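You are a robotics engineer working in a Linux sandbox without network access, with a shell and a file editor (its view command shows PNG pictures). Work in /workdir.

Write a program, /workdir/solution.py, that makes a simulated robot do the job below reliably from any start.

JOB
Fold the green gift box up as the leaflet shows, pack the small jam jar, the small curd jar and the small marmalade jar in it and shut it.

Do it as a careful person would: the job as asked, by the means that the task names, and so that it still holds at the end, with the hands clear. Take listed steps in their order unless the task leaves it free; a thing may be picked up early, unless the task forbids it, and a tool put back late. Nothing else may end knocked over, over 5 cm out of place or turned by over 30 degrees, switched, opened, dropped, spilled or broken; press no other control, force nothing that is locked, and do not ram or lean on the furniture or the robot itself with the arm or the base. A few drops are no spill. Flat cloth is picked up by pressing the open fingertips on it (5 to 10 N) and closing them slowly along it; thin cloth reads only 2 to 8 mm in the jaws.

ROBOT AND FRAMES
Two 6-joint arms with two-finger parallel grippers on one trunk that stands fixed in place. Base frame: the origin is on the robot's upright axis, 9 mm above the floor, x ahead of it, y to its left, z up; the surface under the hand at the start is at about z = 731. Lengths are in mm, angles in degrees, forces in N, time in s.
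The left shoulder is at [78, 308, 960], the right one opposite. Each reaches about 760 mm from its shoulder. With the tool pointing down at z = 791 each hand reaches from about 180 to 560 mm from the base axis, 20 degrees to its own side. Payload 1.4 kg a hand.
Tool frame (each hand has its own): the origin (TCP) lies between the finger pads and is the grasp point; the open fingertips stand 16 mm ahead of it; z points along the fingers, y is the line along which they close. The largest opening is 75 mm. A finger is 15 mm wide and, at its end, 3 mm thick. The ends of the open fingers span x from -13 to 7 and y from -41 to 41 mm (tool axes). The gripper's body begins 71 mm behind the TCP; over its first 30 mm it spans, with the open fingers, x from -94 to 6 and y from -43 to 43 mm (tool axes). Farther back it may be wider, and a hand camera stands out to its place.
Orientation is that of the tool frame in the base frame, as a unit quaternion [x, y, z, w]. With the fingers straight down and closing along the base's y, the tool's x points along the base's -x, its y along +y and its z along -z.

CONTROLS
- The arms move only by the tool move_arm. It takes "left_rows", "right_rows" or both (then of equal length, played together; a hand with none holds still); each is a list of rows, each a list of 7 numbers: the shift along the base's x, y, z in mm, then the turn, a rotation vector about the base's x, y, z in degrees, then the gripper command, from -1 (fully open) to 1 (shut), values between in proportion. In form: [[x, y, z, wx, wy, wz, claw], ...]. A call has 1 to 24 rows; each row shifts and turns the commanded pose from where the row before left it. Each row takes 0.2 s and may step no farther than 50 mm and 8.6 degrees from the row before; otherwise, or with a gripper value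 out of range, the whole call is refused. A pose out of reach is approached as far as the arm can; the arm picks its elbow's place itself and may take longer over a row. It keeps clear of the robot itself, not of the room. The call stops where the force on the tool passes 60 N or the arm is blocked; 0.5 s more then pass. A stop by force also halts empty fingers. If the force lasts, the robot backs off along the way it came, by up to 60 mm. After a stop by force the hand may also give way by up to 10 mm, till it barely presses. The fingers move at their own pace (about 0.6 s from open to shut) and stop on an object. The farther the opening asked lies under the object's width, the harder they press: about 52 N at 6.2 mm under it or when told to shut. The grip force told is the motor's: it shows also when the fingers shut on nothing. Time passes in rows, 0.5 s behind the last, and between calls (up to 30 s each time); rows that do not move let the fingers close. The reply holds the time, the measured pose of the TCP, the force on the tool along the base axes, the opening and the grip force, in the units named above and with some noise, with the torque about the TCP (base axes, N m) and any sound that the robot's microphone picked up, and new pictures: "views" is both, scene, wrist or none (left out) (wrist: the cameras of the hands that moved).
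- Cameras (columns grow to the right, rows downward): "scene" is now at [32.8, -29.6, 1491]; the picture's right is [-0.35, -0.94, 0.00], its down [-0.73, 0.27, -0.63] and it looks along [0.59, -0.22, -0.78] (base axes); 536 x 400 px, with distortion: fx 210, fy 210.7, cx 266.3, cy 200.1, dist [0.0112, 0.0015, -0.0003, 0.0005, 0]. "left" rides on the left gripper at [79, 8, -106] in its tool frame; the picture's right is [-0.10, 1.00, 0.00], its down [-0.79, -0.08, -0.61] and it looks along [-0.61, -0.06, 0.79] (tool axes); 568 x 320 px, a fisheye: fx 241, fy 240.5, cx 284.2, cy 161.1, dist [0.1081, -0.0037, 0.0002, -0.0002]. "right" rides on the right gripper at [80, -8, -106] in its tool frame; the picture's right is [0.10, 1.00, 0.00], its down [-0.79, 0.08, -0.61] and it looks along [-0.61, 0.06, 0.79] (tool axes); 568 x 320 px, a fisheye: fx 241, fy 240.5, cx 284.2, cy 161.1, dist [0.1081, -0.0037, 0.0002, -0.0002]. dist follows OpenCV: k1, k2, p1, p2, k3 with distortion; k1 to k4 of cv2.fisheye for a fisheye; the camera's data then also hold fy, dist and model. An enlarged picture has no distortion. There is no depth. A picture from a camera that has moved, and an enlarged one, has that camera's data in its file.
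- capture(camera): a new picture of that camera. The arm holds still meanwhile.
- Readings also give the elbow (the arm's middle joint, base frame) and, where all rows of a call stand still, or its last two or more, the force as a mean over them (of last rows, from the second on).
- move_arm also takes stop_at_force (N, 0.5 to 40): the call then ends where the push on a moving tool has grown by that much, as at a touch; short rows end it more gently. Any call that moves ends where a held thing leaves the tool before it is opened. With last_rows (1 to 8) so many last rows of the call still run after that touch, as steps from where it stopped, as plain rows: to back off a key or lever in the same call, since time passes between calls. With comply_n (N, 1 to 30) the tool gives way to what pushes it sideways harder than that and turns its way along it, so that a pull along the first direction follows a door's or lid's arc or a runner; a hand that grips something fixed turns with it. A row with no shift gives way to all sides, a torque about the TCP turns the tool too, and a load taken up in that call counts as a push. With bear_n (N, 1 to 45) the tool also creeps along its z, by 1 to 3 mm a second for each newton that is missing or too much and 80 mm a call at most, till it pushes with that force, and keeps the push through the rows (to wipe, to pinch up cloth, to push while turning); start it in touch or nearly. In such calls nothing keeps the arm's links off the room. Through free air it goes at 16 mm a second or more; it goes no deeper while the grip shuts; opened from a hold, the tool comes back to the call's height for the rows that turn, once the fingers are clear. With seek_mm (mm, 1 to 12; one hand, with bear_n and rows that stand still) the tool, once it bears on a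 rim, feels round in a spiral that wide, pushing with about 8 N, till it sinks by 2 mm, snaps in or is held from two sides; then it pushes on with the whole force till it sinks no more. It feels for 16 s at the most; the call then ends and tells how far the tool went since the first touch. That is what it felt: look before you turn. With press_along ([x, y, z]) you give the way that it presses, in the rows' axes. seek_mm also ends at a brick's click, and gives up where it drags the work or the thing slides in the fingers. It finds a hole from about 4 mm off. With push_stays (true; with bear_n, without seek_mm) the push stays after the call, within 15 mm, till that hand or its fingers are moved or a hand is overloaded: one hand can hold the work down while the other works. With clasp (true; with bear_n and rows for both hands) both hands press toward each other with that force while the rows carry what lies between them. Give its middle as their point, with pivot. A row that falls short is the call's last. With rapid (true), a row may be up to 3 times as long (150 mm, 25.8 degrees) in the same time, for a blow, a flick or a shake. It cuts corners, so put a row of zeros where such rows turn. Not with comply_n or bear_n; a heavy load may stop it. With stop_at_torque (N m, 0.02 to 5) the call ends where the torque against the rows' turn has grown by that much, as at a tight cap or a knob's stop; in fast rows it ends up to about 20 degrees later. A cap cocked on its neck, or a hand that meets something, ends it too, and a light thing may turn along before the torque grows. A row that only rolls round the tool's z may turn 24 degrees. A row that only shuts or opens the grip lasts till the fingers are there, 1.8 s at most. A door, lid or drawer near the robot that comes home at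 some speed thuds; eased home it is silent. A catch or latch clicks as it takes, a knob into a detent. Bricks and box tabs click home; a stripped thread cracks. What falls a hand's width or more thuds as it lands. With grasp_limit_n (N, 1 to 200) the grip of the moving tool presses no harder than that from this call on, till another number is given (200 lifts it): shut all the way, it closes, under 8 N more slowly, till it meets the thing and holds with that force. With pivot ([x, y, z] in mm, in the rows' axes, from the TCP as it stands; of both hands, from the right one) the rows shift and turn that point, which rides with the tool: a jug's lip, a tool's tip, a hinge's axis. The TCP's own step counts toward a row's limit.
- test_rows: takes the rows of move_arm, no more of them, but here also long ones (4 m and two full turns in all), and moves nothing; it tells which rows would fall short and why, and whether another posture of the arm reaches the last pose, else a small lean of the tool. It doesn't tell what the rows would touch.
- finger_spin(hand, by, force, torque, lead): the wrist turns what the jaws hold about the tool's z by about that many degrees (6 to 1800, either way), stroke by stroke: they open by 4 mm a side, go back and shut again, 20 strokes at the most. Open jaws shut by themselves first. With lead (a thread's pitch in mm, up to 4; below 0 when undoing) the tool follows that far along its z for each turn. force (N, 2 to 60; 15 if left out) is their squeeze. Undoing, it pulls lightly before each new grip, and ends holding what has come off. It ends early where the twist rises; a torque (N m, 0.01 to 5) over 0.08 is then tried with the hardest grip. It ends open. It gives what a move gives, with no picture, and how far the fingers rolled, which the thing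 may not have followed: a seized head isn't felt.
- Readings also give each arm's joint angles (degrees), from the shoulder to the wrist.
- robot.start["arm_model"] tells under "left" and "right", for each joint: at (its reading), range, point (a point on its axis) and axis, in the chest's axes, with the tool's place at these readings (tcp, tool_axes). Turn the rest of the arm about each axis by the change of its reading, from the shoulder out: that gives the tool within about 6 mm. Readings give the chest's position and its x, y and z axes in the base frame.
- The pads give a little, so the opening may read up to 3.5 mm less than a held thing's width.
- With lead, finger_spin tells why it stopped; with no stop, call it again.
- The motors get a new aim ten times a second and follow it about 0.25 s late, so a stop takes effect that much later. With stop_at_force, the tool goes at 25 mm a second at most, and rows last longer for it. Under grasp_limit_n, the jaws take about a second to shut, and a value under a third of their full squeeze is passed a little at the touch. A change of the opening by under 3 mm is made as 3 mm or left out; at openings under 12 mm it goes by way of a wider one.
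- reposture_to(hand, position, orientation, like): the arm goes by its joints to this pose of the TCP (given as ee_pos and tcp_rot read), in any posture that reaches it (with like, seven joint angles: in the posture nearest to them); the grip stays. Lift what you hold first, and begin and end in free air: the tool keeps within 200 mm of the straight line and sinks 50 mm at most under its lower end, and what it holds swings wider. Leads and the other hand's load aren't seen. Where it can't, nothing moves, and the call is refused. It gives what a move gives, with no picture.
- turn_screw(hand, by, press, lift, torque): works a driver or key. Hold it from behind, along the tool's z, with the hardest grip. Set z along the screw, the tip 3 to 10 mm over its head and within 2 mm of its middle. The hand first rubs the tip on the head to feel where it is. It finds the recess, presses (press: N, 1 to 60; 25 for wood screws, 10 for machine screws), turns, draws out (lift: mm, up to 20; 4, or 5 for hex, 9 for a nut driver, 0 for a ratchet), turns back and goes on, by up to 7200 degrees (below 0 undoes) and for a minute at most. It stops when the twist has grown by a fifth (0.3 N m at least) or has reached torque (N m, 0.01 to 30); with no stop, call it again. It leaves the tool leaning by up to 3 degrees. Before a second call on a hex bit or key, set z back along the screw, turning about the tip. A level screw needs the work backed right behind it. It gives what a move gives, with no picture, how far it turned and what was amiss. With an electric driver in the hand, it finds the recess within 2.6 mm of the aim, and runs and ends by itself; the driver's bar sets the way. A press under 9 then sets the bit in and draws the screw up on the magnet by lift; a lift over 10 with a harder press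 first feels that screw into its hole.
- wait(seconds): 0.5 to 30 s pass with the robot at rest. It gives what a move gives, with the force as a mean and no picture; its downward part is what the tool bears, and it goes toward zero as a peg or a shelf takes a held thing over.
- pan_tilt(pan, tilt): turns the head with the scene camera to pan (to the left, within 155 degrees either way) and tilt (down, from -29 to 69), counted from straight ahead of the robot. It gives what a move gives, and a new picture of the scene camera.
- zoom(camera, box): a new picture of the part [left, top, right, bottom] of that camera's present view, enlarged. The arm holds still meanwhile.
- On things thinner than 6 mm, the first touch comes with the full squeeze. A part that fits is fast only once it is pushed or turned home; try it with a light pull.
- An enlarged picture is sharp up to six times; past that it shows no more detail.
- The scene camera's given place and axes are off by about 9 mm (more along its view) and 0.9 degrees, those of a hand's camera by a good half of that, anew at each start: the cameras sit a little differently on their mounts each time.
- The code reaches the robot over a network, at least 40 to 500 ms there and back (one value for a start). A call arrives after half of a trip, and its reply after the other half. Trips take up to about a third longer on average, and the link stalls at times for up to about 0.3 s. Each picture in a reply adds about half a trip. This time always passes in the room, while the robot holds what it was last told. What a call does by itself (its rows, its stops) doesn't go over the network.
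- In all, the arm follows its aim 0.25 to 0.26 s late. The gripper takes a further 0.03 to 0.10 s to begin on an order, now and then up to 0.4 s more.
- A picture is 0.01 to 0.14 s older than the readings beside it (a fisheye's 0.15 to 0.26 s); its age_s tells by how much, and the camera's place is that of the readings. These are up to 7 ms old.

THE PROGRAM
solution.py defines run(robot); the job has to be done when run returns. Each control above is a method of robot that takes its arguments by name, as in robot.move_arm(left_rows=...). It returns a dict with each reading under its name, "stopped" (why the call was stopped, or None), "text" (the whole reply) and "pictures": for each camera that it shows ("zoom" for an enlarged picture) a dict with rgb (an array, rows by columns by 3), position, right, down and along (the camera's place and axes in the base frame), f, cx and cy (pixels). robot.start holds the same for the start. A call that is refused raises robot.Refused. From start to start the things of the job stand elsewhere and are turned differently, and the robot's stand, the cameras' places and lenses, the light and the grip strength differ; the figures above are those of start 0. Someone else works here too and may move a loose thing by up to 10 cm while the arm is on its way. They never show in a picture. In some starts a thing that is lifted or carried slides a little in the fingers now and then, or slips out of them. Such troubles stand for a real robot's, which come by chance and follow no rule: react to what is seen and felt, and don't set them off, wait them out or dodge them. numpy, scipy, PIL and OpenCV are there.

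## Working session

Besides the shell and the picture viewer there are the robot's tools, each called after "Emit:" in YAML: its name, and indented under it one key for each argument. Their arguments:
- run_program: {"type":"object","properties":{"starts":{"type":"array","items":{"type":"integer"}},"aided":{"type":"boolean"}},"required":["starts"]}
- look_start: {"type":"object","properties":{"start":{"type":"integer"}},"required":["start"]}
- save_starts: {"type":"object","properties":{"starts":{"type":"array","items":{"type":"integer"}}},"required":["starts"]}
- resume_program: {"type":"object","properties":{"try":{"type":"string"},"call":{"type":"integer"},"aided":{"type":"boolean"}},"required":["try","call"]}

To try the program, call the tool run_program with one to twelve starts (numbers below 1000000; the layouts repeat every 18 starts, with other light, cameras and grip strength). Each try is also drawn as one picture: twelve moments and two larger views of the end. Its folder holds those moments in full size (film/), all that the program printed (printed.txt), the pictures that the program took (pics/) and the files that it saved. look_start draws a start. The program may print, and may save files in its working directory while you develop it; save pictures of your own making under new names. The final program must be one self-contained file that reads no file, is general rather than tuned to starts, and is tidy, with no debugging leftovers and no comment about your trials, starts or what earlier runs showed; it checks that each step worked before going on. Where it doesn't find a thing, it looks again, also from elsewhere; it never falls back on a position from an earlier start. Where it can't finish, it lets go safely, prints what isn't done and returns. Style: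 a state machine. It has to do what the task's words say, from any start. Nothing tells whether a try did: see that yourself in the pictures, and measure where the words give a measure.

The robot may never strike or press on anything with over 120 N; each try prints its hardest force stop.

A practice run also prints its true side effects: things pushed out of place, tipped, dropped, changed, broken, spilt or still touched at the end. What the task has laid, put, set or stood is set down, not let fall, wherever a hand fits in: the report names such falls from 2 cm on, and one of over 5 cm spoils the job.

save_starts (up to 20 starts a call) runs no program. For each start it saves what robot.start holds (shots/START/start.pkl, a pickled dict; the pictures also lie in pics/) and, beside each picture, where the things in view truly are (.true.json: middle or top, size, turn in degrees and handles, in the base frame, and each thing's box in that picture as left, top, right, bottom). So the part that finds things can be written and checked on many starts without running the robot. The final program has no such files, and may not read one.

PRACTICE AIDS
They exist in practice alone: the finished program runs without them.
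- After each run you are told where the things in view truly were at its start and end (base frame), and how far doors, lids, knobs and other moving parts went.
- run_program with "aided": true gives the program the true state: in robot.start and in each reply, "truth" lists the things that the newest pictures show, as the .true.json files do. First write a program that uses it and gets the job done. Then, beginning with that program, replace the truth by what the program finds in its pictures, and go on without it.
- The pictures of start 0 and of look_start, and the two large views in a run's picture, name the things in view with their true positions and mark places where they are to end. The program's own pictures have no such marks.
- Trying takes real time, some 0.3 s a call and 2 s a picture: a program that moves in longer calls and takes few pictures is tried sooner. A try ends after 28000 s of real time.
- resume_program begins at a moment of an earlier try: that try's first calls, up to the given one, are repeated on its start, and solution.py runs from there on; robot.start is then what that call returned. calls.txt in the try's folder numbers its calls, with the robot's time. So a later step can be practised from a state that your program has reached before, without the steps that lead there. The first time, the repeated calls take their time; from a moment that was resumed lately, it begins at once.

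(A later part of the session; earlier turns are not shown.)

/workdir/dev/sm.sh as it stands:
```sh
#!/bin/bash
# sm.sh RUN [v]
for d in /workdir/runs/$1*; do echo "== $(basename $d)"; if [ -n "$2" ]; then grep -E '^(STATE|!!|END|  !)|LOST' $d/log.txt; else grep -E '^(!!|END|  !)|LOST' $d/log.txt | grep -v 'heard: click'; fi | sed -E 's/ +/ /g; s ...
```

```bash
cd /workdir && dev/sm.sh 139 | cut -c1-200 | head -80
```

```text
== 139_start72
END 566 None box 412 4 -96 lt=94 rt=94 lfe=89 rfe=89 lo=90 ro=90 li=85 lw=89 ri=85 rw=89 cpu 193
== 139_start74
!! fold the tuck flap: the right hand has missed the card.
END 553 None box 414 -2 -89 lt=94 rt=94 lfe=89 rfe=89 lo=90 ro=90 li=85 lw=89 cpu 272
== 139_start75
!! lower the lid with its wings inside: the right hand can't reach its place.
 526 LOST search_box #88 [(64, 333), (45, 388), (60, 325), (46, 359), (45, 341), (13, 285), (63, 370)] box 434 2 -89 lt=94 lw=53 lfe=89 lo=90 rt=94
!! find the box again: the box doesn't look as it should.
!! find the box again: the box isn't in view.
 547 LOST pinch_front #101 [(19, 159), (22, 155)] box 434 2 -89 front=90 rt=94 ri=85 rfe=89 lid=-29 back=90 ro=90 lt=94 rw=54 li=85 lo=90
!! turn the box to the front: the box doesn't look as it should.
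!! press the lid home: the lid panel stands at 73 degrees.
END 646 None box 432 4 -89 lt=94 lfe=89 lo=90 rt=94 li=85 cpu 329
== 139_start76
 126 LOST prise_up #16 [(8, 311), (20, 339)] box 365 -109 175 
!! lift the blank's edges off the table: the box doesn't look as it should.
!! lift the blank's edges off the table: the front panel stands at 1 degrees.
!! lift the blank's edges off the table: the front panel stands at 1 degrees.
!! lift the blank's edges off the table: the front panel stands at 1 degrees.
END 420 None box 356 -182 176 cpu 54
== 139_start77
 161 LOST prise_up #25 [(16, 315), (22, 321)] box 388 -157 -171 
!! lift the blank's edges off the table: the box doesn't look as it should.
 235 LOST prise_up #40 [(18, 322), (19, 328)] box 389 -126 -177 
!! lift the blank's edges off the table: the box doesn't look as it should.
 312 LOST prise_up #57 [(19, 319), (19, 319)] box 396 -136 -172 
!! lift the blank's edges off the table: the box doesn't look as it should.
 383 LOST prise_up #72 [(21, 321), (21, 323)] box 392 -119 -174 
!! lift the blank's edges off the table: the box doesn't look as it should.
END 390 None box 392 -119 -174 cpu 66
== 139_start78
!! lift the blank's edges off the table: the front panel stands at 5 degrees.
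!! lift the blank's edges off the table: the front panel stands at 8 degrees.
!! lift the blank's edges off the table: the front panel stands at 9 degrees.
!! lift the blank's edges off the table: the front panel stands at 9 degrees.
END 540 None box 390 -122 174 front=8 cpu 68
== 139_start80
!! lift the blank's edges off the table: the front panel stands at 6 degrees.
!! lift the blank's edges off the table: the front panel stands at 7 degrees.
!! lift the blank's edges off the table: the front panel stands at 8 degrees.
END 905 None box 405 19 -92 lt=94 lfe=89 lo=90 li=86 lw=89 rt=93 rfe=89 ro=90 cpu 236
== 139_start81
END 530 None box 413 11 -90 lt=94 lfe=89 rt=93 lo=90 rfe=89 li=85 lw=89 cpu 178
== 139_start82
END 589 None box 415 5 -91 lt=94 rt=94 lfe=89 rfe=89 lo=90 ro=90 li=86 lw=89 cpu 196
== 139_start83
END 530 None box 389 -8 -92 rt=94 rfe=89 ro=90 ri=86 rw=89 lt=94 lfe=89 lo=90 li=85 cpu 212
== 139_start84
!! lift the blank's edges off the table: the front panel stands at 10 degrees.
!! lift the blank's edges off the table: the front panel stands at 11 degrees.
END 699 None box 408 17 -94 lt=94 lfe=89 rt=94 lo=90 rfe=89 ro=90 li=86 lw=89 cpu 215
== 139_start87
END 509 None box 392 3 -92 lt=94 lfe=89 rt=93 lo=90 rfe=89 li=86 ro=90 lw=89 ri=86 rw=89 cpu 259
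```

```bash
cd /workdir && sed -n 1,150p src/h_walls.py
```

```text
# ---------------------------------------------------------------- leaflet step 2: front and back walls

FRONT_CREASE = vec(0, -HALF_Y, BOARD / 2)
CREASE_SETTING = 2.5  # seconds for which a crease is held, so that it springs back less


def prise_up(rig, name, edge, squeeze):
    """Bends a flat panel up: one finger presses behind its crease while the other squeezes its free edge."""
    hand, span, gap = "right", 74, 5.5
    out, edge = np.sign(edge[1]) * Y, vec(*edge, 0)
    axis = np.cross(out, Z)

    def standing(lean):
        level = up(about(edge, lean * Y) @ hand_pose(edge + (gap - span / 2) * out, 180), 6 * sin(lean))
        return about(edge + gap * out, -2.4 * axis) @ level

    def goal(pose, inner, outer, opening):
        arm = pose[:3, 1] * np.sign(pose[:3, 1] @ out) * span / 2000
        return Goal(pose, opening, inner + outer, np.cross(arm, outer - inner))

    def tipped(angle):
        return about(edge - (span - gap) * out + BOARD * Z, angle * axis) @ shifted(landed, *(-gap / 2 * out))

    landed = max(map(standing, range(0, 31, 3)), key=lambda pose: min(joint_margin(hand, rig.box @ pose), 20))
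    holding = -32 * Z - (squeeze - 6) * out
    rig.travel({hand: Goal(backed(landed, 60), span), "left": aside(rig, "left")})
    rig.go(hand, up(landed, 12))
    rig.look(hand)
    rig.settle(hand, tolerance=2.5)
    rig.go(hand, goal(landed, -Z, -Z, span), speed=30)
    rig.go(hand, goal(landed, -20 * Z, -8 * Z, span), speed=100)
    rig.go(hand, goal(tipped(0), holding, -5 * Z, 0), grasp_limit_n=squeeze, rest=2)
    angle = 0
    while angle < 24 and rig.width(hand) > 57:
        angle += 8
        rig.go(hand, goal(tipped(angle), holding, 4 * Z, 0), speed=40)
    rig.go(hand, goal(tipped(angle), -10 * Z, 0 * Z, FULL_OPENING), rest=1)
    rig.go(hand, tipped(angle), backed(tipped(angle), 25), backed(landed, 80), grasp_limit_n=200)
    rig.folds[name] = 12
    rig.expect_box(8, 2)
    rig.look(hand, name, doubt=6)


def lift_edge(rig, name, edge):
    """Each stroke leaves the edge higher, and so gives the next one a better hold. A slip asks for more squeeze."""
    squeeze = 11
    for _ in range(5):
        before = rig.folds[name]
        if before < 14:
            prise_up(rig, name, edge, squeeze)
        if rig.folds[name] < before + 3.5:
            squeeze = min(squeeze + 3, 17)
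    require_fold(rig, name, 11, 105)


def lift_edges(job):
    lift_edge(job.rig, "front", (30, -LID_Y))
    lift_edge(job.rig, "flap", (0, END_Y))


def pusher(tip, elevation, lean):
    """Fingers at tip whose wrist rises from the lid's side by elevation and leans toward the robot."""
    return pointing(tip, vec(sin(lean), cos(elevation) * cos(lean), sin(elevation) * cos(lean)), X)


def wall_stroke(side, steps, radius, drag=0.0):
    """Goals on the outside of the back (side 1) or front wall (-1); steps: wall angle, elevation, force."""
    goals = []
    for angle, elevation, force in steps:
        along, inward = vec(0, side * cos(angle), sin(angle)), vec(0, -side * sin(angle), cos(angle))
        tip = vec(-30, side * HALF_Y, BOARD / 2) + radius * along - 4.2 * inward
        goals.append(Goal(pusher(tip, 90 - side * (90 - elevation), 10), 0,
                          force * inward + min(force, 12) * drag * along))
    return goals


def raise_front(job):
    """The wall is folded far over, since it springs back by nearly half."""
    rig, hand, other = job.rig, "right", "left"
    if rig.folds["front"] > 75:
        return
    hold = pusher((-30, 31, 4), 61, 15)
    over = wall_stroke(-1, [(8, 45, 0), (25, 45, 1), (45, 45, 3), (65, 45, 4), (90, 45, 4.5),
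                            (115, 45, 5), (136, 55, 7), (146, 60, 19), (157, 63, 27)], 52)
    back = wall_stroke(-1, [(148, 60, 8), (130, 50, 3), (105, 50, 1), (85, 45, 0), (65, 45, 0)], 52)
    rig.travel({hand: Goal(up(hold, 80), 0), other: Goal(shifted(over[0].pose, 0, -35, 70), 0)})
    press(rig, hand, hold, 22)
    rig.go(other, shifted(over[0].pose, 0, -30, 8))
    rig.look(other, "front", doubt=4)
    rig.go(other, shifted(over[0].pose, 0, -22, 0))
    rig.settle(other)
    rig.go(other, *over, speed=80, rest=2)
    rig.go(other, *back, shifted(back[-1].pose, 0, -40, 70), speed=100)
    before, ears = dict(rig.folds), [f"{side} front ear" for side in HANDS]
    rig.folds.update(dict.fromkeys(ears, -35), front=86)
    rig.look(other, "front", *ears, doubt=6, otherwise=[before])
    lift_off(rig, hand, 60)
    require_fold(rig, "front", 70, 105)


def pull_lid_up(rig, hand):
    """Pinches the flap and swings the lid up taut, so that only the back wall's crease gives."""
    def entering(y, z):
        return Goal(pusher(vec(0, END_Y + y, z) + 15 * vec(0, -sin(33), cos(33)), 33, 10), 30)

    def on_flap(back, lid, flap, pull=0):
        tip = carry(panel_frames({"back": back, "lid": lid, "flap": flap})["flap"], (0, END_Y - 20, BOARD / 2))
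        return Goal(pusher(tip, back + lid + flap, 10), push=pull * vec(0, cos(back + 15), sin(back + 15)))

    rig.go(hand, entering(25, 15))
    rig.look(hand, "flap", doubt=4)
    rig.go(hand, entering(20, 5))
    rig.settle(hand)
    grip, sprung = on_flap(5, 4, 22).pose, on_flap(41, 0, 13).pose
    rig.go(hand, entering(-14, 5), grip, Goal(grip, 0), speed=100, rest=2, grasp_limit_n=200)
    require_card(rig, hand)
    rig.go(hand, *[on_flap(*step, 4) for step in ((20, 3, 18), (42, 2, 12), (65, 2, 6), (88, 2, -2))], speed=100)
    require_card(rig, hand)
    rig.folds.update(back=38)
    rig.go(hand, on_flap(65, 1, 6, 2), sprung, Goal(sprung, 24), None, backed(sprung, 45), speed=120)


def raise_back(job):
    """Once the lid has been pulled up, a finger gets behind the wall and folds it far over."""
    rig, hand, other = job.rig, "right", "left"
    if rig.folds["back"] > 70:
        return
    hold, outside = pusher((-22, -24, 4), 107, 7), Goal(pusher((0, END_Y + 10, 85), 33, 10), 0)
    rig.travel({hand: outside, other: Goal(up(hold, 90), 0)})
    press(rig, other, hold, 22)
    if rig.folds["back"] < 28:
        pull_lid_up(rig, hand)
    before = dict(rig.folds)
    rig.go(hand, outside, pusher((-30, 170, 25), 33, 10), speed=120)
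    rig.go(hand, *wall_stroke(1, [(25, 30, 0), (45, 30, 1), (65, 32, 2)], 58), speed=80)
    hold = rig.goal[other]
    for steps in ([(78, 32, 3), (90, 32, 4), (100, 33, 8), (112, 36, 11)], [(124, 41, 11), (136, 46, 12)],
                  [(146, 50, 21), (157, 53, 29)]):
        counter = [hold._replace(push=hold.push + 0.4 * force * sin(angle) * Y) for angle, _, force in steps]
        rig.move({hand: wall_stroke(1, steps, 59, 0.15), other: counter}, speed=70, rest=1)
    time.sleep(CREASE_SETTING)
    back = wall_stroke(1, [(148, 52, 9), (130, 46, 3), (105, 38, 1), (85, 33, 0), (65, 30, 0)], 58)
    rig.move({hand: back, other: [hold]}, speed=100)
    rig.folds.update({f"{side} back ear": -35 for side in HANDS}, back=82, lid=-32)
    rig.go(hand, shifted(back[-1].pose, 0, 130, 30))
    lift_off(rig, other, 100)
    rig.look(other, "front", "back", "lid", "flap", doubt=8, otherwise=[before])
    require_fold(rig, "back", 62, 105)
```

```bash
cd /workdir && dev/sm.sh 139 && cat dev/sm.sh dev/lg.sh dev/mk.sh
```

```text
== 139_start72
END 566 None box 412 4 -96 lt=94 rt=94 lfe=89 rfe=89 lo=90 ro=90 li=85 lw=89 ri=85 rw=89 cpu 193
== 139_start74
!! fold the tuck flap: the right hand has missed the card.
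END 553 None box 414 -2 -89 lt=94 rt=94 lfe=89 rfe=89 lo=90 ro=90 li=85 lw=89 cpu 272
== 139_start75
!! lower the lid with its wings inside: the right hand can't reach its place.
 526 LOST search_box #88 [(64, 333), (45, 388), (60, 325), (46, 359), (45, 341), (13, 285), (63, 370)] box 434 2 -89 lt=94 lw=53 lfe=89 lo=90 rt=94
!! find the box again: the box doesn't look as it should.
!! find the box again: the box isn't in view.
 547 LOST pinch_front #101 [(19, 159), (22, 155)] box 434 2 -89 front=90 rt=94 ri=85 rfe=89 lid=-29 back=90 ro=90 lt=94 rw=54 li=85 lo=90
!! turn the box to the front: the box doesn't look as it should.
!! press the lid home: the lid panel stands at 73 degrees.
END 646 None box 432 4 -89 lt=94 lfe=89 lo=90 rt=94 li=85 cpu 329
== 139_start76
 126 LOST prise_up #16 [(8, 311), (20, 339)] box 365 -109 175 
!! lift the blank's edges off the table: the box doesn't look as it should.
!! lift the blank's edges off the table: the front panel stands at 1 degrees.
!! lift the blank's edges off the table: the front panel stands at 1 degrees.
!! lift the blank's edges off the table: the front panel stands at 1 degrees.
END 420 None box 356 -182 176 cpu 54
== 139_start77
 161 LOST prise_up #25 [(16, 315), (22, 321)] box 388 -157 -171 
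!! lift the blank's edges off the table: the box doesn't look as it should.
 235 LOST prise_up #40 [(18, 322), (19, 328)] box 389 -126 -177 
!! lift the blank's edges off the table: the box doesn't look as it should.
 312 LOST prise_up #57 [(19, 319), (19, 319)] box 396 -136 -172 
!! lift the blank's edges off the table: the box doesn't look as it should.
 383 LOST prise_up #72 [(21, 321), (21, 323)] box 392 -119 -174 
!! lift the blank's edges off the table: the box doesn't look as it should.
END 390 None box 392 -119 -174 cpu 66
== 139_start78
!! lift the blank's edges off the table: the front panel stands at 5 degrees.
!! lift the blank's edges off the table: the front panel stands at 8 degrees.
!! lift the blank's edges off the table: the front panel stands at 9 degrees.
!! lift the blank's edges off the table: the front panel stands at 9 degrees.
END 540 None box 390 -122 174 front=8 cpu 68
== 139_start80
!! lift the blank's edges off the table: the front panel stands at 6 degrees.
!! lift the blank's edges off the table: the front panel stands at 7 degrees.
!! lift the blank's edges off the table: the front panel stands at 8 degrees.
END 905 None box 405 19 -92 lt=94 lfe=89 lo=90 li=86 lw=89 rt=93 rfe=89 ro=90 cpu 236
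== 139_start81
END 530 None box 413 11 -90 lt=94 lfe=89 rt=93 lo=90 rfe=89 li=85 lw=89 cpu 178
== 139_start82
END 589 None box 415 5 -91 lt=94 rt=94 lfe=89 rfe=89 lo=90 ro=90 li=86 lw=89 cpu 196
== 139_start83
END 530 None box 389 -8 -92 rt=94 rfe=89 ro=90 ri=86 rw=89 lt=94 lfe=89 lo=90 li=85 cpu 212
== 139_start84
!! lift the blank's edges off the table: the front panel stands at 10 degrees.
!! lift the blank's edges off the table: the front panel stands at 11 degrees.
END 699 None box 408 17 -94 lt=94 lfe=89 rt=94 lo=90 rfe=89 ro=90 li=86 lw=89 cpu 215
== 139_start87
END 509 None box 392 3 -92 lt=94 lfe=89 rt=93 lo=90 rfe=89 li=86 ro=90 lw=89 ri=86 rw=89 cpu 259
#!/bin/bash
# sm.sh RUN [v]
for d in /workdir/runs/$1*; do echo "== $(basename $d)"; if [ -n "$2" ]; then grep -E '^(STATE|!!|END|  !)|LOST' $d/log.txt; else grep -E '^(!!|END|  !)|LOST' $d/log.txt | grep -v 'heard: click'; fi | sed -E 's/ +/ /g; s/Trying to //' | cut -c1-170; done
#!/bin/bash
# lg.sh RUN FROMSTATE [n]
d=$(ls -d /workdir/runs/$1* | head -1); sed -n "/STATE.* $2 /,\$p" $d/log.txt | grep -v ' m release' | sed -E 's/\[ +/[/g; s/ +/ /g' | cut -c1-200 | head -${3:-60}
#!/bin/bash
# mk.sh "args of develop"  |  mk.sh final
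cd /workdir
if [ "$1" = final ]; then cat src/[a-k]_*.py > solution.py; else cat src/[a-k]_*.py dev/h.py $2 > solution.py; echo "def run(robot): develop(robot,$1)" >> solution.py; [ -n "$3" ] && cat $3 >> solution.py; fi; python3 -m py_compile solution.py
```

```bash
cd /workdir && dev/lg.sh 139_start76 EDGES 70 | cut -c1-190
```

```text
STATE 85 EDGES box 399 -4 -176 
 86 m prise_up R[37 -87 62] lag[-1 2 -1] F[0 0 -1] w74.5 L[113 -452 239] lag[-3 1 1] F[0 0 1] w0.0
 87 m prise_up R[31 -82 14] lag[-1 -1 0] F[0 0 -1] w74.5
 88 look prise_up r #11 177/202 err[-7.3 1.6] -0.1
 89 m prise_up R[31 -82 10] lag[-1 0 4] F[0 0 -1] w74.5
 90 m prise_up R[31 -82 10] lag[-1 -1 4] F[0 0 1] w74.5
 91 m prise_up R[30 -82 11] lag[0 -1 3] F[0 0 1] w74.5
 92 m prise_up R[29 -83 15] lag[1 0 -1] F[0 0 1] w74.5
 93 m prise_up R[33 -79 0] lag[-3 -4 2] F[0 0 -2] w74.3
 94 m prise_up R[37 -79 -8] lag[-7 -4 10] F[0 -1 -26] w74.2
 J 95 jam[-65 -419 20]
 95 m prise_up R[39 -73 -14] lag[-9 -8 16] F[1 2 -32] w71.5
 J 96 jam[-79 -462 20]
 96 m prise_up R[49 -37 -7] lag[-19 -43 14] F[2 -2 -25] w63.7
 J 97 jam[-80 -481 20]
 97 m prise_up R[58 -20 -5] lag[-28 -59 17] F[2 -4 -27] w61.2
 J 98 jam[-81 -482 20]
 98 m prise_up R[59 -18 -2] lag[-29 -59 18] F[2 -6 -30] w60.8
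 J 99 jam[-60 -461 20]
 99 m prise_up R[44 -54 10] lag[-14 -24 6] F[0 -5 -11] w74.9
 J 100 jam[-50 -456 20]
 100 m prise_up R[38 -86 81] lag[0 0 0] F[0 0 0] w75.1
 101 look prise_up r #12 228/246 err[-5.5 2.9] 0.0 front=1/0
 102 m prise_up R[30 -85 60] lag[0 -1 2] F[0 0 0] w75.1 L[131 -475 240] lag[-1 0 0] F[0 0 0] w0.0
 103 m prise_up R[30 -84 15] lag[0 1 -1] F[0 0 -1] w75.1
 104 look prise_up r #13 160/190 err[-6.3 2.2] -0.1
 105 m prise_up R[29 -80 12] lag[1 -2 1] F[0 0 -1] w75.1
 106 m prise_up R[30 -81 12] lag[0 -2 1] F[0 0 -1] w75.1
 107 m prise_up R[30 -80 0] lag[0 -3 2] F[0 0 -2] w74.9
 108 m prise_up R[32 -80 -6] lag[-2 -3 8] F[0 -2 -26] w74.5
 J 109 jam[-50 -458 20]
 109 m prise_up R[35 -71 -13] lag[-5 -10 15] F[1 5 -32] w70.2
 J 110 jam[-66 -499 20]
 110 m prise_up R[40 -36 -7] lag[-10 -44 13] F[2 1 -25] w61.0
 J 111 jam[-79 -532 20]
 111 m prise_up R[53 -5 -6] lag[-23 -75 17] F[3 -2 -27] w59.8
 J 112 jam[-93 -561 20]
 112 m prise_up R[75 22 -5] lag[-45 -100 21] F[4 -5 -30] w59.8
 J 113 jam[-52 -497 20]
 113 m prise_up R[47 -53 10] lag[-17 -25 6] F[-1 -6 -11] w74.5
 J 114 jam[-34 -484 20]
 114 m prise_up R[30 -86 82] lag[0 0 -1] F[0 0 -1] w74.5
 115 look prise_up r #14 283/287 err[-7. 3.1] -0.4 front=1/0
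 116 m prise_up R[30 -85 61] lag[0 -1 1] F[0 0 1] w74.5 L[150 -493 240] lag[-1 0 0] F[0 0 0] w0.0
 117 m prise_up R[29 -81 14] lag[1 -2 0] F[0 0 -2] w74.5
 118 look prise_up r #15 170/192 err[-7.3 2.5] -0.5
 119 m prise_up R[31 -79 0] lag[-1 -4 2] F[0 0 -3] w74.5
 J 120 jam[-25 -485 20]
 120 m prise_up R[34 -80 -6] lag[-4 -3 7] F[0 -1 -26] w74.3
 J 121 jam[-33 -489 20]
 121 m prise_up R[36 -67 -12] lag[-6 -13 14] F[1 8 -32] w67.5
 J 122 jam[-47 -532 20]
 122 m prise_up R[40 -32 -6] lag[-10 -48 12] F[2 3 -25] w57.2
 J 123 jam[-76 -573 20]
 123 m prise_up R[58 4 -5] lag[-28 -83 16] F[4 1 -28] w45.4
 J 124 jam[-38 -545 20]
 124 m prise_up R[45 -50 5] lag[-15 -29 6] F[0 -5 -11] w74.5
 J 125 jam[-24 -531 20]
 125 m prise_up R[29 -85 82] lag[1 -2 0] F[0 0 -1] w74.5
 126 LOST prise_up #16 [(8, 311), (20, 339)] box 365 -109 175 
!! Trying to lift the blank's edges off the table: the box doesn't look as it should.
STATE 133 RECOVER box 365 -109 175 
 134 m search_box L[148 -494 239] lag[1 0 1] F[0 0 -1] w14.0 R[96 386 242] lag[0 -1 -2] F[0 1 -2] w74.5
 136 look search_box s #18 519/546 err[-5. 5.8] 0.7 front=2 flap=-0/0
STATE 136 CLEAR box 365 -109 175 jam[435, 418, 760] cur[650, 282, 760] mar[667, -355, 760]
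 plan [395. 0.] -175 [420. 0.] -90 table 275 -3 [-695. 540.] [468. -292. 114.]
 137 m jars_on_table L[149 -534 239] lag[1 0 1] F[0 0 -1] w14.0 R[84 345 241] lag[0 -1 -1] F[0 0 -1] w74.5
STATE 140 PLACE box 365 -109 175 jam[435, 418, 760] cur[650, 282, 760] mar[667, -355, 760]
 141 m slide_blank L[-2 -122 72] lag[2 -1 -2] F[0 0 -1] w0.0 R[-134 122 71] lag[4 1 -1] F[0 0 -1] w0.0
 142 look slide_blank l #22 204/208 err[-6.3 3.1] 0.6
```

```bash
cd /workdir && cat dev/h.py && cat dev/xj.py
```

```text
import pickle, copy, os, sys, builtins, traceback, time
np.set_printoptions(precision=1,suppress=True,linewidth=200)
LOG=open('log.txt','w')
def log(*a): builtins.print(*a,file=LOG,flush=True)
def print(*a):
    log('!!',*a);builtins.print(*a)
    if sys.exc_info()[0] not in (None,Trouble): log('!! EXC',traceback.format_exc()[-900:])
def tname(n): return n.replace('green gift box','').strip().replace('wall top','top').replace(' wall','').replace('lid wing','wing').replace('tuck ','')
SHORT=lambda n:''.join(w[0] for w in n.split()) if ' ' in n else n
TRACE={}
class Dev(Rig):
    def __init__(s,robot):
        s.n=0;s.T={};s.fresh={};Rig.__init__(s,robot);s.take(robot.start)
    def take(s,r):
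        if r.get('truth'): s.fresh={tname(t['name']):t for t in r['truth']};s.T.update(s.fresh)
    def call(s,control,**a):
        s.n+=1;r=Rig.call(s,control,**a);s.take(r)
        odd=[l for l in r['text'].split('\n') if not l.startswith(('time_s','left_','right_','chest','head','left joints','right joints')) and control=='move_arm' and 'so far' not in l]
        odd+=[l for l in r['text'].split('\n') if any(w in l for w in ('click','sound','heard','thud')) and l not in odd]
        if odd or r.get('stopped'): log('  !',s.n,' | '.join(odd)[:160] or r.get('stopped'))
        return r
    def tr(s,cam='left'):
        s.call('capture',camera=cam);log('      >',s.n,s.state())
    def force(s,h):
        q=joints_for(h,s.reading(h));return np.linalg.lstsq(tip_levers(h,q)[0]@s.box[:3,:3]/STIFFNESS[:,None],joints_for(h,s.aim[h])-q,rcond=None)[0]
    def who(s):
        f=sys._getframe(2)
        while f.f_code.co_name in('go','move','travel','settle','work'): f=f.f_back
        return f.f_code.co_name
    def move(s,paths,**a):
        try: Rig.move(s,paths,**a)
        finally: log(f'   {s.n} m {s.who()}',*[f"{h[0].upper()}{s.pose(h)[:3,3].round().astype(int)} lag{s.lag(h).round().astype(int)} F{s.force(h).round().astype(int)} w{s.width(h):.1f}" for h in paths if s.goal[h]])
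        if s.who() in TRACE: s.tr(TRACE[s.who()])
    def state(s):
        b=s.T.get('')
        return '' if not b else f"box {b['centre'][0]:.0f} {b['centre'][1]:.0f} {b['yaw']:.0f}"+(f" t{b['tilt']} " if b.get('tilt') else ' ')+' '.join(f"{SHORT(k)}={t['now']:.0f}" for k,t in s.fresh.items() if abs(t.get('now',0))>1.5)
    def look(s,camera,*free,**a):
        k=len(LOOKS);who=s.who()
        try: f=Rig.look(s,camera,*free,**a)
        except Trouble: log(f'  {s.n} LOST {who} #{k}',[L['out'][2:4] for L in LOOKS[k:]],s.state());raise
        b=s.T.get('');e=f"err{s.box[:2,3]-b['centre'][:2]} {wrap(heading(s.box)-b['yaw']):.1f}" if b else f'{s.box[:2,3].round()} {heading(s.box):.0f}'
        log(f'  {s.n} look {who} {camera[0]} #{k} {f.fitting}/{f.sought} {e}',*[f"{SHORT(k)}={s.folds[k]:.0f}"+(f"/{s.fresh[k]['now']:.0f}" if k in s.fresh else '') for k in s.folds if k in free or k in s.fresh and abs(s.fresh[k].get('now',0)-s.folds[k])>7])
        return f
LOOKS=[];_fit_box=fit_box
def fit_box(picture,camera,folds,free,prior):
    out=_fit_box(picture,camera,folds,free,prior)
    if not hasattr(picture,'small'): picture.small={**picture.__dict__,'rgb':np.clip(picture.rgb,0,255).astype(np.uint8)}
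    LOOKS.append(dict(pic=picture.small,camera=camera,folds=dict(folds),free=list(free),prior=prior,out=tuple(out)));return out
def pack(job):
    d={k:v for k,v in job.rig.__dict__.items() if k not in('robot','reply')}
    d['estimate']=dict(d['estimate'].__dict__);d['overview']={**d['overview'].__dict__,'rgb':None};d['goal']={h:g and tuple(g) for h,g in d['goal'].items()}
    return copy.deepcopy((d,job.table and job.table.__dict__,job.plan and tuple(job.plan),job.filled))
def obj(C,d): o=C.__new__(C);o.__dict__.update(d);return o
def unpack(robot,S):
    d,t,p,f=S;r=obj(Dev,d);r.estimate=obj(Estimate,d['estimate']);r.overview=obj(Picture,d['overview']);r.goal={h:g and Goal(*g) for h,g in d['goal'].items()}
    r.robot=robot;r.reply=robot.start;job=Job(r);job.table=obj(Table,t);job.plan=Plan(*p);job.filled=set(f);return job
def develop(robot,resume=None,until=None,most=99,at=None):
    if resume:
        name,S=pickle.load(open(f'/workdir/runs/{resume[0]}/states.pkl','rb'))[resume[1]];job,state=unpack(robot,S),State[at or name];job.done|=set(list(State)[:list(State).index(state)])
    else: job,state=Job(Dev(robot)),State.SURVEY
    states={};r=job.rig;t0=time.process_time();job.states=states
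    try:
        while state and sum(job.failures.values())<most:
            states[r.n]=state.name,pack(job);log('STATE',r.n,state.name,r.state(),*[f"{k[6:9]}{[round(x) for x in t['centre']]}{t['tilt'] or ''}" for k,t in r.T.items() if 'jar' in k and state.name in('CLEAR','PLACE','PACK','WINGS')])
            if state.name=='CLEAR': log('  plan',*[f'{p[:2,3]} {heading(p):.0f}' for p in job.plan],'table',round(np.linalg.norm(job.table.frame[:3,3])),round(heading(job.table.frame)),np.round(job.table.ends),np.round(job.table.leaflet or 0))
            if state.name==until: break
            state=job.step(state)
    except Exception: print(traceback.format_exc()[-600:])
    finally:
        pickle.dump(states,open('states.pkl','wb'));pickle.dump(LOOKS,open('looks.pkl','wb'));log('END',r.n,state,r.state(),f'cpu {time.process_time()-t0:.0f}')
    return job

_take=Dev.take
def take(s,r):
    _take(s,r);b=s.T.get('')
    if r.get('truth') and b:
        B=inverse(frame((*b['centre'][:2],b['centre'][2]-1.5),turn(b['yaw']*Z)))
        j=[f"{k[6:9]}{carry(B,t['centre']).round().astype(int)}{t['tilt'] or ''}" for k,t in s.fresh.items() if 'jar' in k and abs(carry(B,t['centre'])[0])<120]
        if j and j!=getattr(s,'lastj',0): log('     J',s.n,*j);s.lastj=j
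Dev.take=take
```

```bash
cd /workdir && for d in runs/122_* runs/129_* runs/139_*; do echo -n "$(basename $d): "; grep 'look prise_up' $d/log.txt | grep -oE '(front|flap)=-?[0-9]+/-?[0-9]+' | sed 's/front=/F/; s/flap=/p/' | head -14 | tr '\n' ' '; echo; done
```

```text
122_start36: F8/8 F13/12 F16/16 p10/9 p16/15 
122_start40: F7/7 F12/12 F15/15 p9/8 p12/12 p16/16 
122_start41: F7/8 F12/12 F15/16 p9/8 p15/14 
122_start42: F8/8 F12/12 F15/15 p9/9 p15/14 
122_start43: 
122_start44: F8/8 F12/12 F15/15 p10/9 p15/14 
122_start47: F8/7 F12/12 F15/15 p8/7 p14/12 p17/16 
122_start48: F7/7 F13/12 F16/15 p10/9 p15/14 
122_start49: F4/5 F10/10 F13/14 F15/16 p9/8 p12/12 p17/17 
122_start50: F8/7 F12/12 F15/14 p2/0 p9/8 p15/13 
122_start51: F9/8 F13/13 F16/16 p5/4 p5/4 p6/5 p11/10 p16/16 
122_start52: F8/8 F12/12 F16/16 p9/9 p15/14 
129_start55: F6/5 F11/11 F13/14 F15/16 p9/10 p14/14 p18/18 
129_start56: F7/7 F12/12 F15/16 p10/9 p15/15 
129_start57: F8/8 F13/13 F15/16 p10/10 p16/15 
129_start59: F6/7 F10/11 F12/13 F14/15 p2/0 p2/0 p3/0 p2/0 p3/0 p3/0 p2/0 p2/0 p3/0 p3/0 
129_start61: F8/8 F13/13 F16/16 p9/9 p13/14 p18/18 
129_start63: F8/8 F12/13 F15/15 p9/9 p14/14 
129_start64: F8/8 F12/12 F15/15 p10/9 p13/13 p18/18 
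129_start65: F8/8 F13/13 F15/15 p8/8 p11/11 p16/15 
129_start67: F8/8 F12/12 F14/14 p2/0 p11/10 p15/14 
129_start68: F8/7 F13/12 F15/15 p1/0 p9/9 p15/15 
129_start71: F1/0 F8/8 F13/12 F16/15 p10/8 p15/14 
129_start79: F8/7 F11/11 F14/14 p10/9 p14/12 p18/17 
139_start72: F8/8 F13/13 F16/16 p5/4 p12/11 p15/14 
139_start74: F7/7 F11/12 F14/15 F17/18 p10/10 p15/15 
139_start75: F9/9 F12/13 F16/16 p10/10 p13/14 p17/17 
139_start76: F1/0 F1/0 F1/0 F1/0 F1/0 F1/-0 F1/0 F1/0 F1/0 F2/0 F1/-0 F1/0 F1/0 F1/0 
139_start77: F1/1 F1/-0 F1/0 F1/0 F1/0 F1/0 F0/0 F1/-0 F2/0 F0/0 F1/0 
139_start78: F5/5 F6/6 F6/5 F5/4 F5/4 F8/7 F7/6 F9/8 F7/7 F8/7 F8/8 F11/10 F8/8 F8/8 
139_start80: F4/4 F6/6 F7/7 F6/5 F6/5 F8/8 F9/9 F7/7 F7/7 F7/7 F10/10 F11/10 F10/10 F9/8 
139_start81: F7/7 F12/11 F14/14 F17/16 p10/9 p15/14 
139_start82: F8/8 F13/13 F15/15 p4/1 p10/10 p15/14 
139_start83: F4/3 F10/9 F12/12 F13/13 F11/11 p10/9 p15/14 
139_start84: F6/5 F10/10 F12/12 F13/13 F10/10 F14/13 F14/13 F11/11 F12/12 F11/10 F14/14 p10/9 p14/13 
139_start87: F8/8 F13/12 F14/15 F17/18 p9/9 p14/14 p17/18 
```

```bash
cd /workdir && cat src/j_lid.py
```

```text
# ---------------------------------------------------------------- leaflet step 6: wings and flap

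def lid_frames(lid, **folds):
    return panel_frames({"back": 89, "lid": lid, **{name.replace("_", " "): angle for name, angle in folds.items()}})


def fold_wings(job):
    """Both wings are pinched; each is folded in turn while the other steadies the lid."""
    rig = job.rig

    def grip(hand, angle, skew=0, back=0):
        T = lid_frames(rig.folds["lid"], right_wing=angle)["right wing"] @ about(vec(WING_X + 38, 0, 1.5), -skew * Y)
        return sided(hand, backed(T @ pointing((WING_X + 24, LID_Y + 58, 1.5), vec(cos(25), sin(25), 0), X), back))

    def reach(hand, back=0):
        angle = rig.folds[f"{hand} wing"]
        return grip(hand, angle, max(0, 35 - angle), back)

    rig.travel({hand: beside(hand) for hand in HANDS})
    rig.move({hand: [Goal(reach(hand, 65), 56)] for hand in HANDS})
    for hand in HANDS:
        rig.look(hand, "lid", doubt=4)
    rig.move({hand: [reach(hand), Goal(grip(hand, 35), 0)] for hand in HANDS}, speed=100, rest=3)
    turns = {"left": (60, 85, 112, 112, 85, 58, 55, 55, 58), "right": (35, 35, 35, 35, 60, 85, 112, 112, 85)}
    for hand in HANDS:
        require_card(rig, hand)
    rig.move({hand: [Goal(grip(hand, angle), push=-2 * Z) for angle in turns[hand]] for hand in HANDS}, speed=100)
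    rig.move({hand: [grip(hand, 57), Goal(grip(hand, 55), 36), None, grip(hand, 55, back=75)] for hand in HANDS},
             speed=100)
    rig.folds.update({f"{hand} wing": 55 for hand in HANDS})
    rig.expect_box(6, 2)
    for hand in HANDS:
        rig.look(hand, "lid", f"{hand} wing")
        require_fold(rig, f"{hand} wing", 35, 95)


def fold_flap(job):
    """The flap is folded far over, and the lid pulled upright by it."""
    rig, hand, other = job.rig, "right", "left"

    def grip(lid, angle, skew=0, back=0):
        T = lid_frames(lid, flap=angle)["flap"] @ about(vec(0, END_Y - 12, 1.5), skew * X)
        return backed(T @ pointing((40, END_Y - 24, 1.5), vec(sin(42), cos(42), 0), X), back)

    rig.travel({side: beside(side) for side in HANDS})
    press(rig, other, sided(other, hand_pose((87, -14, 66), 25, (18, -12))), 18)
    lid, flap = rig.folds["lid"], rig.folds["flap"]
    skew = 30 - lid - flap
    rig.go(hand, Goal(grip(lid, flap, skew + 25, 110), 50), grip(lid, flap, skew, 60))
    rig.look(hand, "lid", "flap", doubt=4)
    lid, flap = rig.folds["lid"], rig.folds["flap"]
    rig.go(hand, grip(lid, flap, skew), Goal(grip(lid - 10, flap + skew + 10), 0), speed=100, rest=3)
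    require_card(rig, hand)
    rig.go(hand, grip(-52, 100), grip(-60, 128), speed=100, rest=1)
    rig.go(hand, *[grip(*step) for step in ((-52, 100), (-35, 68), (-10, 64), (16, 58), (2, 62))],
           Goal(grip(2, 62), 36), None, grip(2, 62, 0, 40), up(grip(2, 62, -15, 40), 35), speed=100)
    rig.folds.update(lid=-8, flap=65)
    lift_off(rig, other, 60)
    rig.move({side: [beside(side)] for side in HANDS})
    rig.look(hand, "lid", "flap", doubt=6)
    require_fold(rig, "flap", 45, 100)


# ---------------------------------------------------------------- leaflet step 7: the lid

LID_PLACES = [dict(lid=38, flap=62), dict(lid=56, flap=52), dict(lid=72, flap=103), dict(lid=81, flap=98),
              dict(lid=91, flap=88)]


def look_at_lid(rig, hand):
    """Seen from low beside the box, the lid stands out against what is behind it."""
    rig.travel({side: beside(side) for side in HANDS})
    rig.travel({hand: Goal(sided(hand, hand_pose((150, -25, 40), 90, (66, -20))), FULL_OPENING)})
    rig.look(hand, "lid", "flap", doubt=6, otherwise=LID_PLACES)
    rig.travel({hand: beside(hand)})


def lid_corner(hand, lid, lean, x, gap, span, inward=0.0, down=0.0, rise=33, lever=63):
    """One finger behind the lid, the other on the outside of its wing."""
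    T, tip = lid_frames(lid)["lid"], vec(x, LID_Y + lever, -gap)
    pose = T @ about(tip, lean * Y) @ pointing(tip + span / 2 * Z, vec(cos(rise), sin(rise), 0), Y)
    return sided(hand, Goal(pose, span, -inward * X - down * Z))


def hold_end(rig, hand):
    press(rig, hand, sided(hand, hand_pose((88, -4, 66), 70, (26, -8))), 26)


WAY_OVER_WING = ((0, 125, 13, 46), (5, 68, 9, 46, 2), (8, 52, 5, 36, 2), (8, 50, 0, 25, 1.5))


def clamping(hand, lid, down):
    return lid_corner(hand, lid, *WAY_OVER_WING[-1], down)


def clamp_wing(rig, hand):
    """Folds a wing so far over that its spring clamps the lid between the fingers."""
    rig.go(hand, beside(hand), lid_corner(hand, rig.folds["lid"], -2, 165, 11, 46))
    rig.look(hand, "lid", f"{hand} wing", doubt=4)
    rig.go(hand, *[lid_corner(hand, rig.folds["lid"], *step) for step in WAY_OVER_WING], clamping(hand, 2, 2), speed=80)
    rig.folds.update({f"{hand} wing": 148, "lid": 0})


def unclamp_wing(rig, hand, lid, lean):
    rig.go(hand, *[lid_corner(hand, lid, lean, *step[1:4]) for step in WAY_OVER_WING[-2::-1]], beside(hand), speed=80)
    rig.folds.update({f"{hand} wing": 85, "lid": lid - 5})
    rig.look(hand, "lid", f"{hand} wing", doubt=6)


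def lead_wings_in(rig, hand, other):
    """Both hands clamp their wings and lead them into the box; the other hand then lets go.

    The wing that is clamped last is softened first, since it would else shove the box into the first clamp.
    """
    if rig.folds[f"{hand} wing"] < 70:
        hold_end(rig, other)
        clamp_wing(rig, hand)
        unclamp_wing(rig, hand, 0, 5)
        lift_off(rig, other, 60)
        rig.go(other, beside(other))
    hold_front(rig, hand)
    clamp_wing(rig, other)
    let_go(rig, hand)
    clamp_wing(rig, hand)
    rig.expect_box(8, 2)
    rig.look(hand, "lid")
    require(abs(rig.lag(hand)[0]) < 16, "the box has slid out of a clamp")
    rig.move({side: [clamping(side, lid, 3) for lid in np.linspace(2, 56, 5)] for side in HANDS}, speed=80)
    rig.expect_box(10, 3)
    unclamp_wing(rig, other, 50, 20)
    require_fold(rig, f"{other} wing", 80, 110)


def lower_lid(job):
    """With the wings inside, one hand holds the box while the other creases the lid, which would else spring open."""
    rig, hand, other = job.rig, "right", "left"

    def over_lid(lid):
        return [(lid, 45, 140, 33, 70, 0, 0, 28), (lid, 50, 70, 9, 70, 0, 0, 28, 80)]

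    if wings_inside(rig) and rig.folds["lid"] > 28:
        return
    rig.travel({side: beside(side) for side in HANDS})
    if wings_inside(rig):
        way_in = over_lid(rig.folds["lid"] - 5)
    else:
        lead_wings_in(rig, hand, other)
        way_in = [(48, 20, 56, 2, 38, 1, 2.5), (46, 45, 60, 3, 62, 0, 2, 30, 76)]
    hold_end(rig, other)
    creasing = [(48, 55, 48, 3, 70, 0, 2, 28, 88), (78, 55, 48, 3, 70, 0, job.choice((3.3, 4.5, 6)), 22, 76)]
    rig.go(hand, *[lid_corner(hand, *step) for step in way_in + creasing], speed=80, rest=2)
    rig.go(hand, *[lid_corner(hand, *step) for step in ((52, 55, 56, 7, 70, 0, 0, 25, 78), *over_lid(42)[::-1])],
           beside(hand), speed=80)
    rig.folds.update({f"{hand} wing": 88, "lid": 40})
    rig.look(hand, "lid", "flap", f"{hand} wing", doubt=6)
    lift_off(rig, other, 60)
    require(wings_inside(rig), "a wing has stayed outside")
    require_fold(rig, "lid", 28, 100)


def astride_flap(lid, flap, reach, behind, closing=0.0, folding=0.0, span=None):
    """One finger behind the flap's crease, the other on the flap or, with a span, level in front of it."""
    frames = lid_frames(lid, flap=flap)
    rear = carry(frames["lid"], (28, FLAP_Y - behind, -2))
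    fore = rear - span * vec(0, cos(6), sin(6)) if span else carry(frames["flap"], (28, FLAP_Y + reach, -1))
    rear[2] = max(rear[2], fore[2] - 10)
    across = unit(fore - rear)
    wrist = vec(0.5, 0, 1) - across * across[2]
    return Goal(pointing((rear + fore) / 2, wrist, X), min(FULL_OPENING, np.linalg.norm(fore - rear)),
                closing * frames["lid"][:3, 2] + folding * (frames["flap"][:3, 2] - 0.2 * X))


def raise_lid(rig, hand):
    """Lifts the lid by a finger under its flap, so that the flap's edge will pass over the front wall."""
    def under(lid, x, gap, force=0.0):
        T = lid_frames(lid, flap=rig.folds["flap"])["flap"]
        return Goal(hand_pose(carry(T, (x, FLAP_Y + 26, BOARD + gap)), 90, (58, -12)), 0, -force * T[:3, 2])

    lid = rig.folds["lid"]
    rig.go(hand, under(lid, 125, -5), under(lid, 95, 14))
    rig.go(hand, under(lid, 62, 16), under(36, 62, 10, 1.5), None, under(46, 62, 16), under(46, 125, 5), speed=60)
    rig.folds["lid"] = 47


def flap_edge(rig):
    return carry(panel_frames(rig.folds)["flap"], (0, END_Y, BOARD / 2))


def is_tucked(rig):
    _, y, z = flap_edge(rig)
    return y > -HALF_Y - 10 and z < WALL - 8


def tuck_flap(job):
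    """While the other hand holds the box, the flap is squeezed toward the lid and led down inside the front wall."""
    rig, hand, other = job.rig, "right", "left"
    if is_tucked(rig):
        return
    rig.travel({side: beside(side) for side in HANDS})
    hold_end(rig, other)
    hold = rig.goal[other]

    def work(*steps):
        for goal in itertools.starmap(astride_flap, steps):
            rig.move({hand: [goal], other: [hold._replace(push=hold.push - 0.7 * goal.push[1] * Y)]}, speed=60, rest=2)

    if rig.folds["lid"] > 52:
        raise_lid(rig, hand)
    above = up(astride_flap(rig.folds["lid"], rig.folds["flap"], 45, 34).pose, 25)
    rig.go(hand, Goal(shifted(above, 100, 0, 0), 70), above)
    rig.look(hand, "lid", "flap")
    lid, flap = rig.folds["lid"], rig.folds["flap"]
    low = max(lid, 40)
    work((lid, flap, 45, 34), (low, 82, 45, 40, 0, 1), (low + 1, 102, 45, 45, 0.5, 2.5), (low + 2, 122, 45, 45, 2.5, 4.5))
    rig.folds.update(lid=low + 11, flap=110)
    rig.glance(hand, "lid", "flap")
    require(flap_edge(rig)[1] > -HALF_Y, "the flap wouldn't pass inside the front wall")
    work((60, 120, 45, 45, 4, 4.5), (76, 100, 0, 40, 4, 0, 58), (90, 90, 0, 40, 5, 0, 68), (91, 90, 0, 40, 10, 0, 68))
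    rig.go(hand, Goal(rig.pose(hand), FULL_OPENING))
    for side in (hand, other):
        lift_off(rig, side, 80)
    rig.folds.update(LID_PLACES[-1])
    look_at_lid(rig, hand)
    require(is_tucked(rig), "the flap has stayed outside")


def press_lid(job):
    rig, hand = job.rig, "right"
    home = hand_pose((0, -38, WALL + 2), 90, (10, -10))
    rig.travel({hand: Goal(up(home, 75), 0)})
    rig.go(hand, Goal(home, push=-2 * Z), speed=30)
    rig.go(hand, Goal(home, push=-job.choice((14, 20, 26)) * Z), speed=40, rest=5)
    lift_off(rig, hand, 75)
    look_at_lid(rig, hand)
    require_fold(rig, "lid", 86, 100)
```

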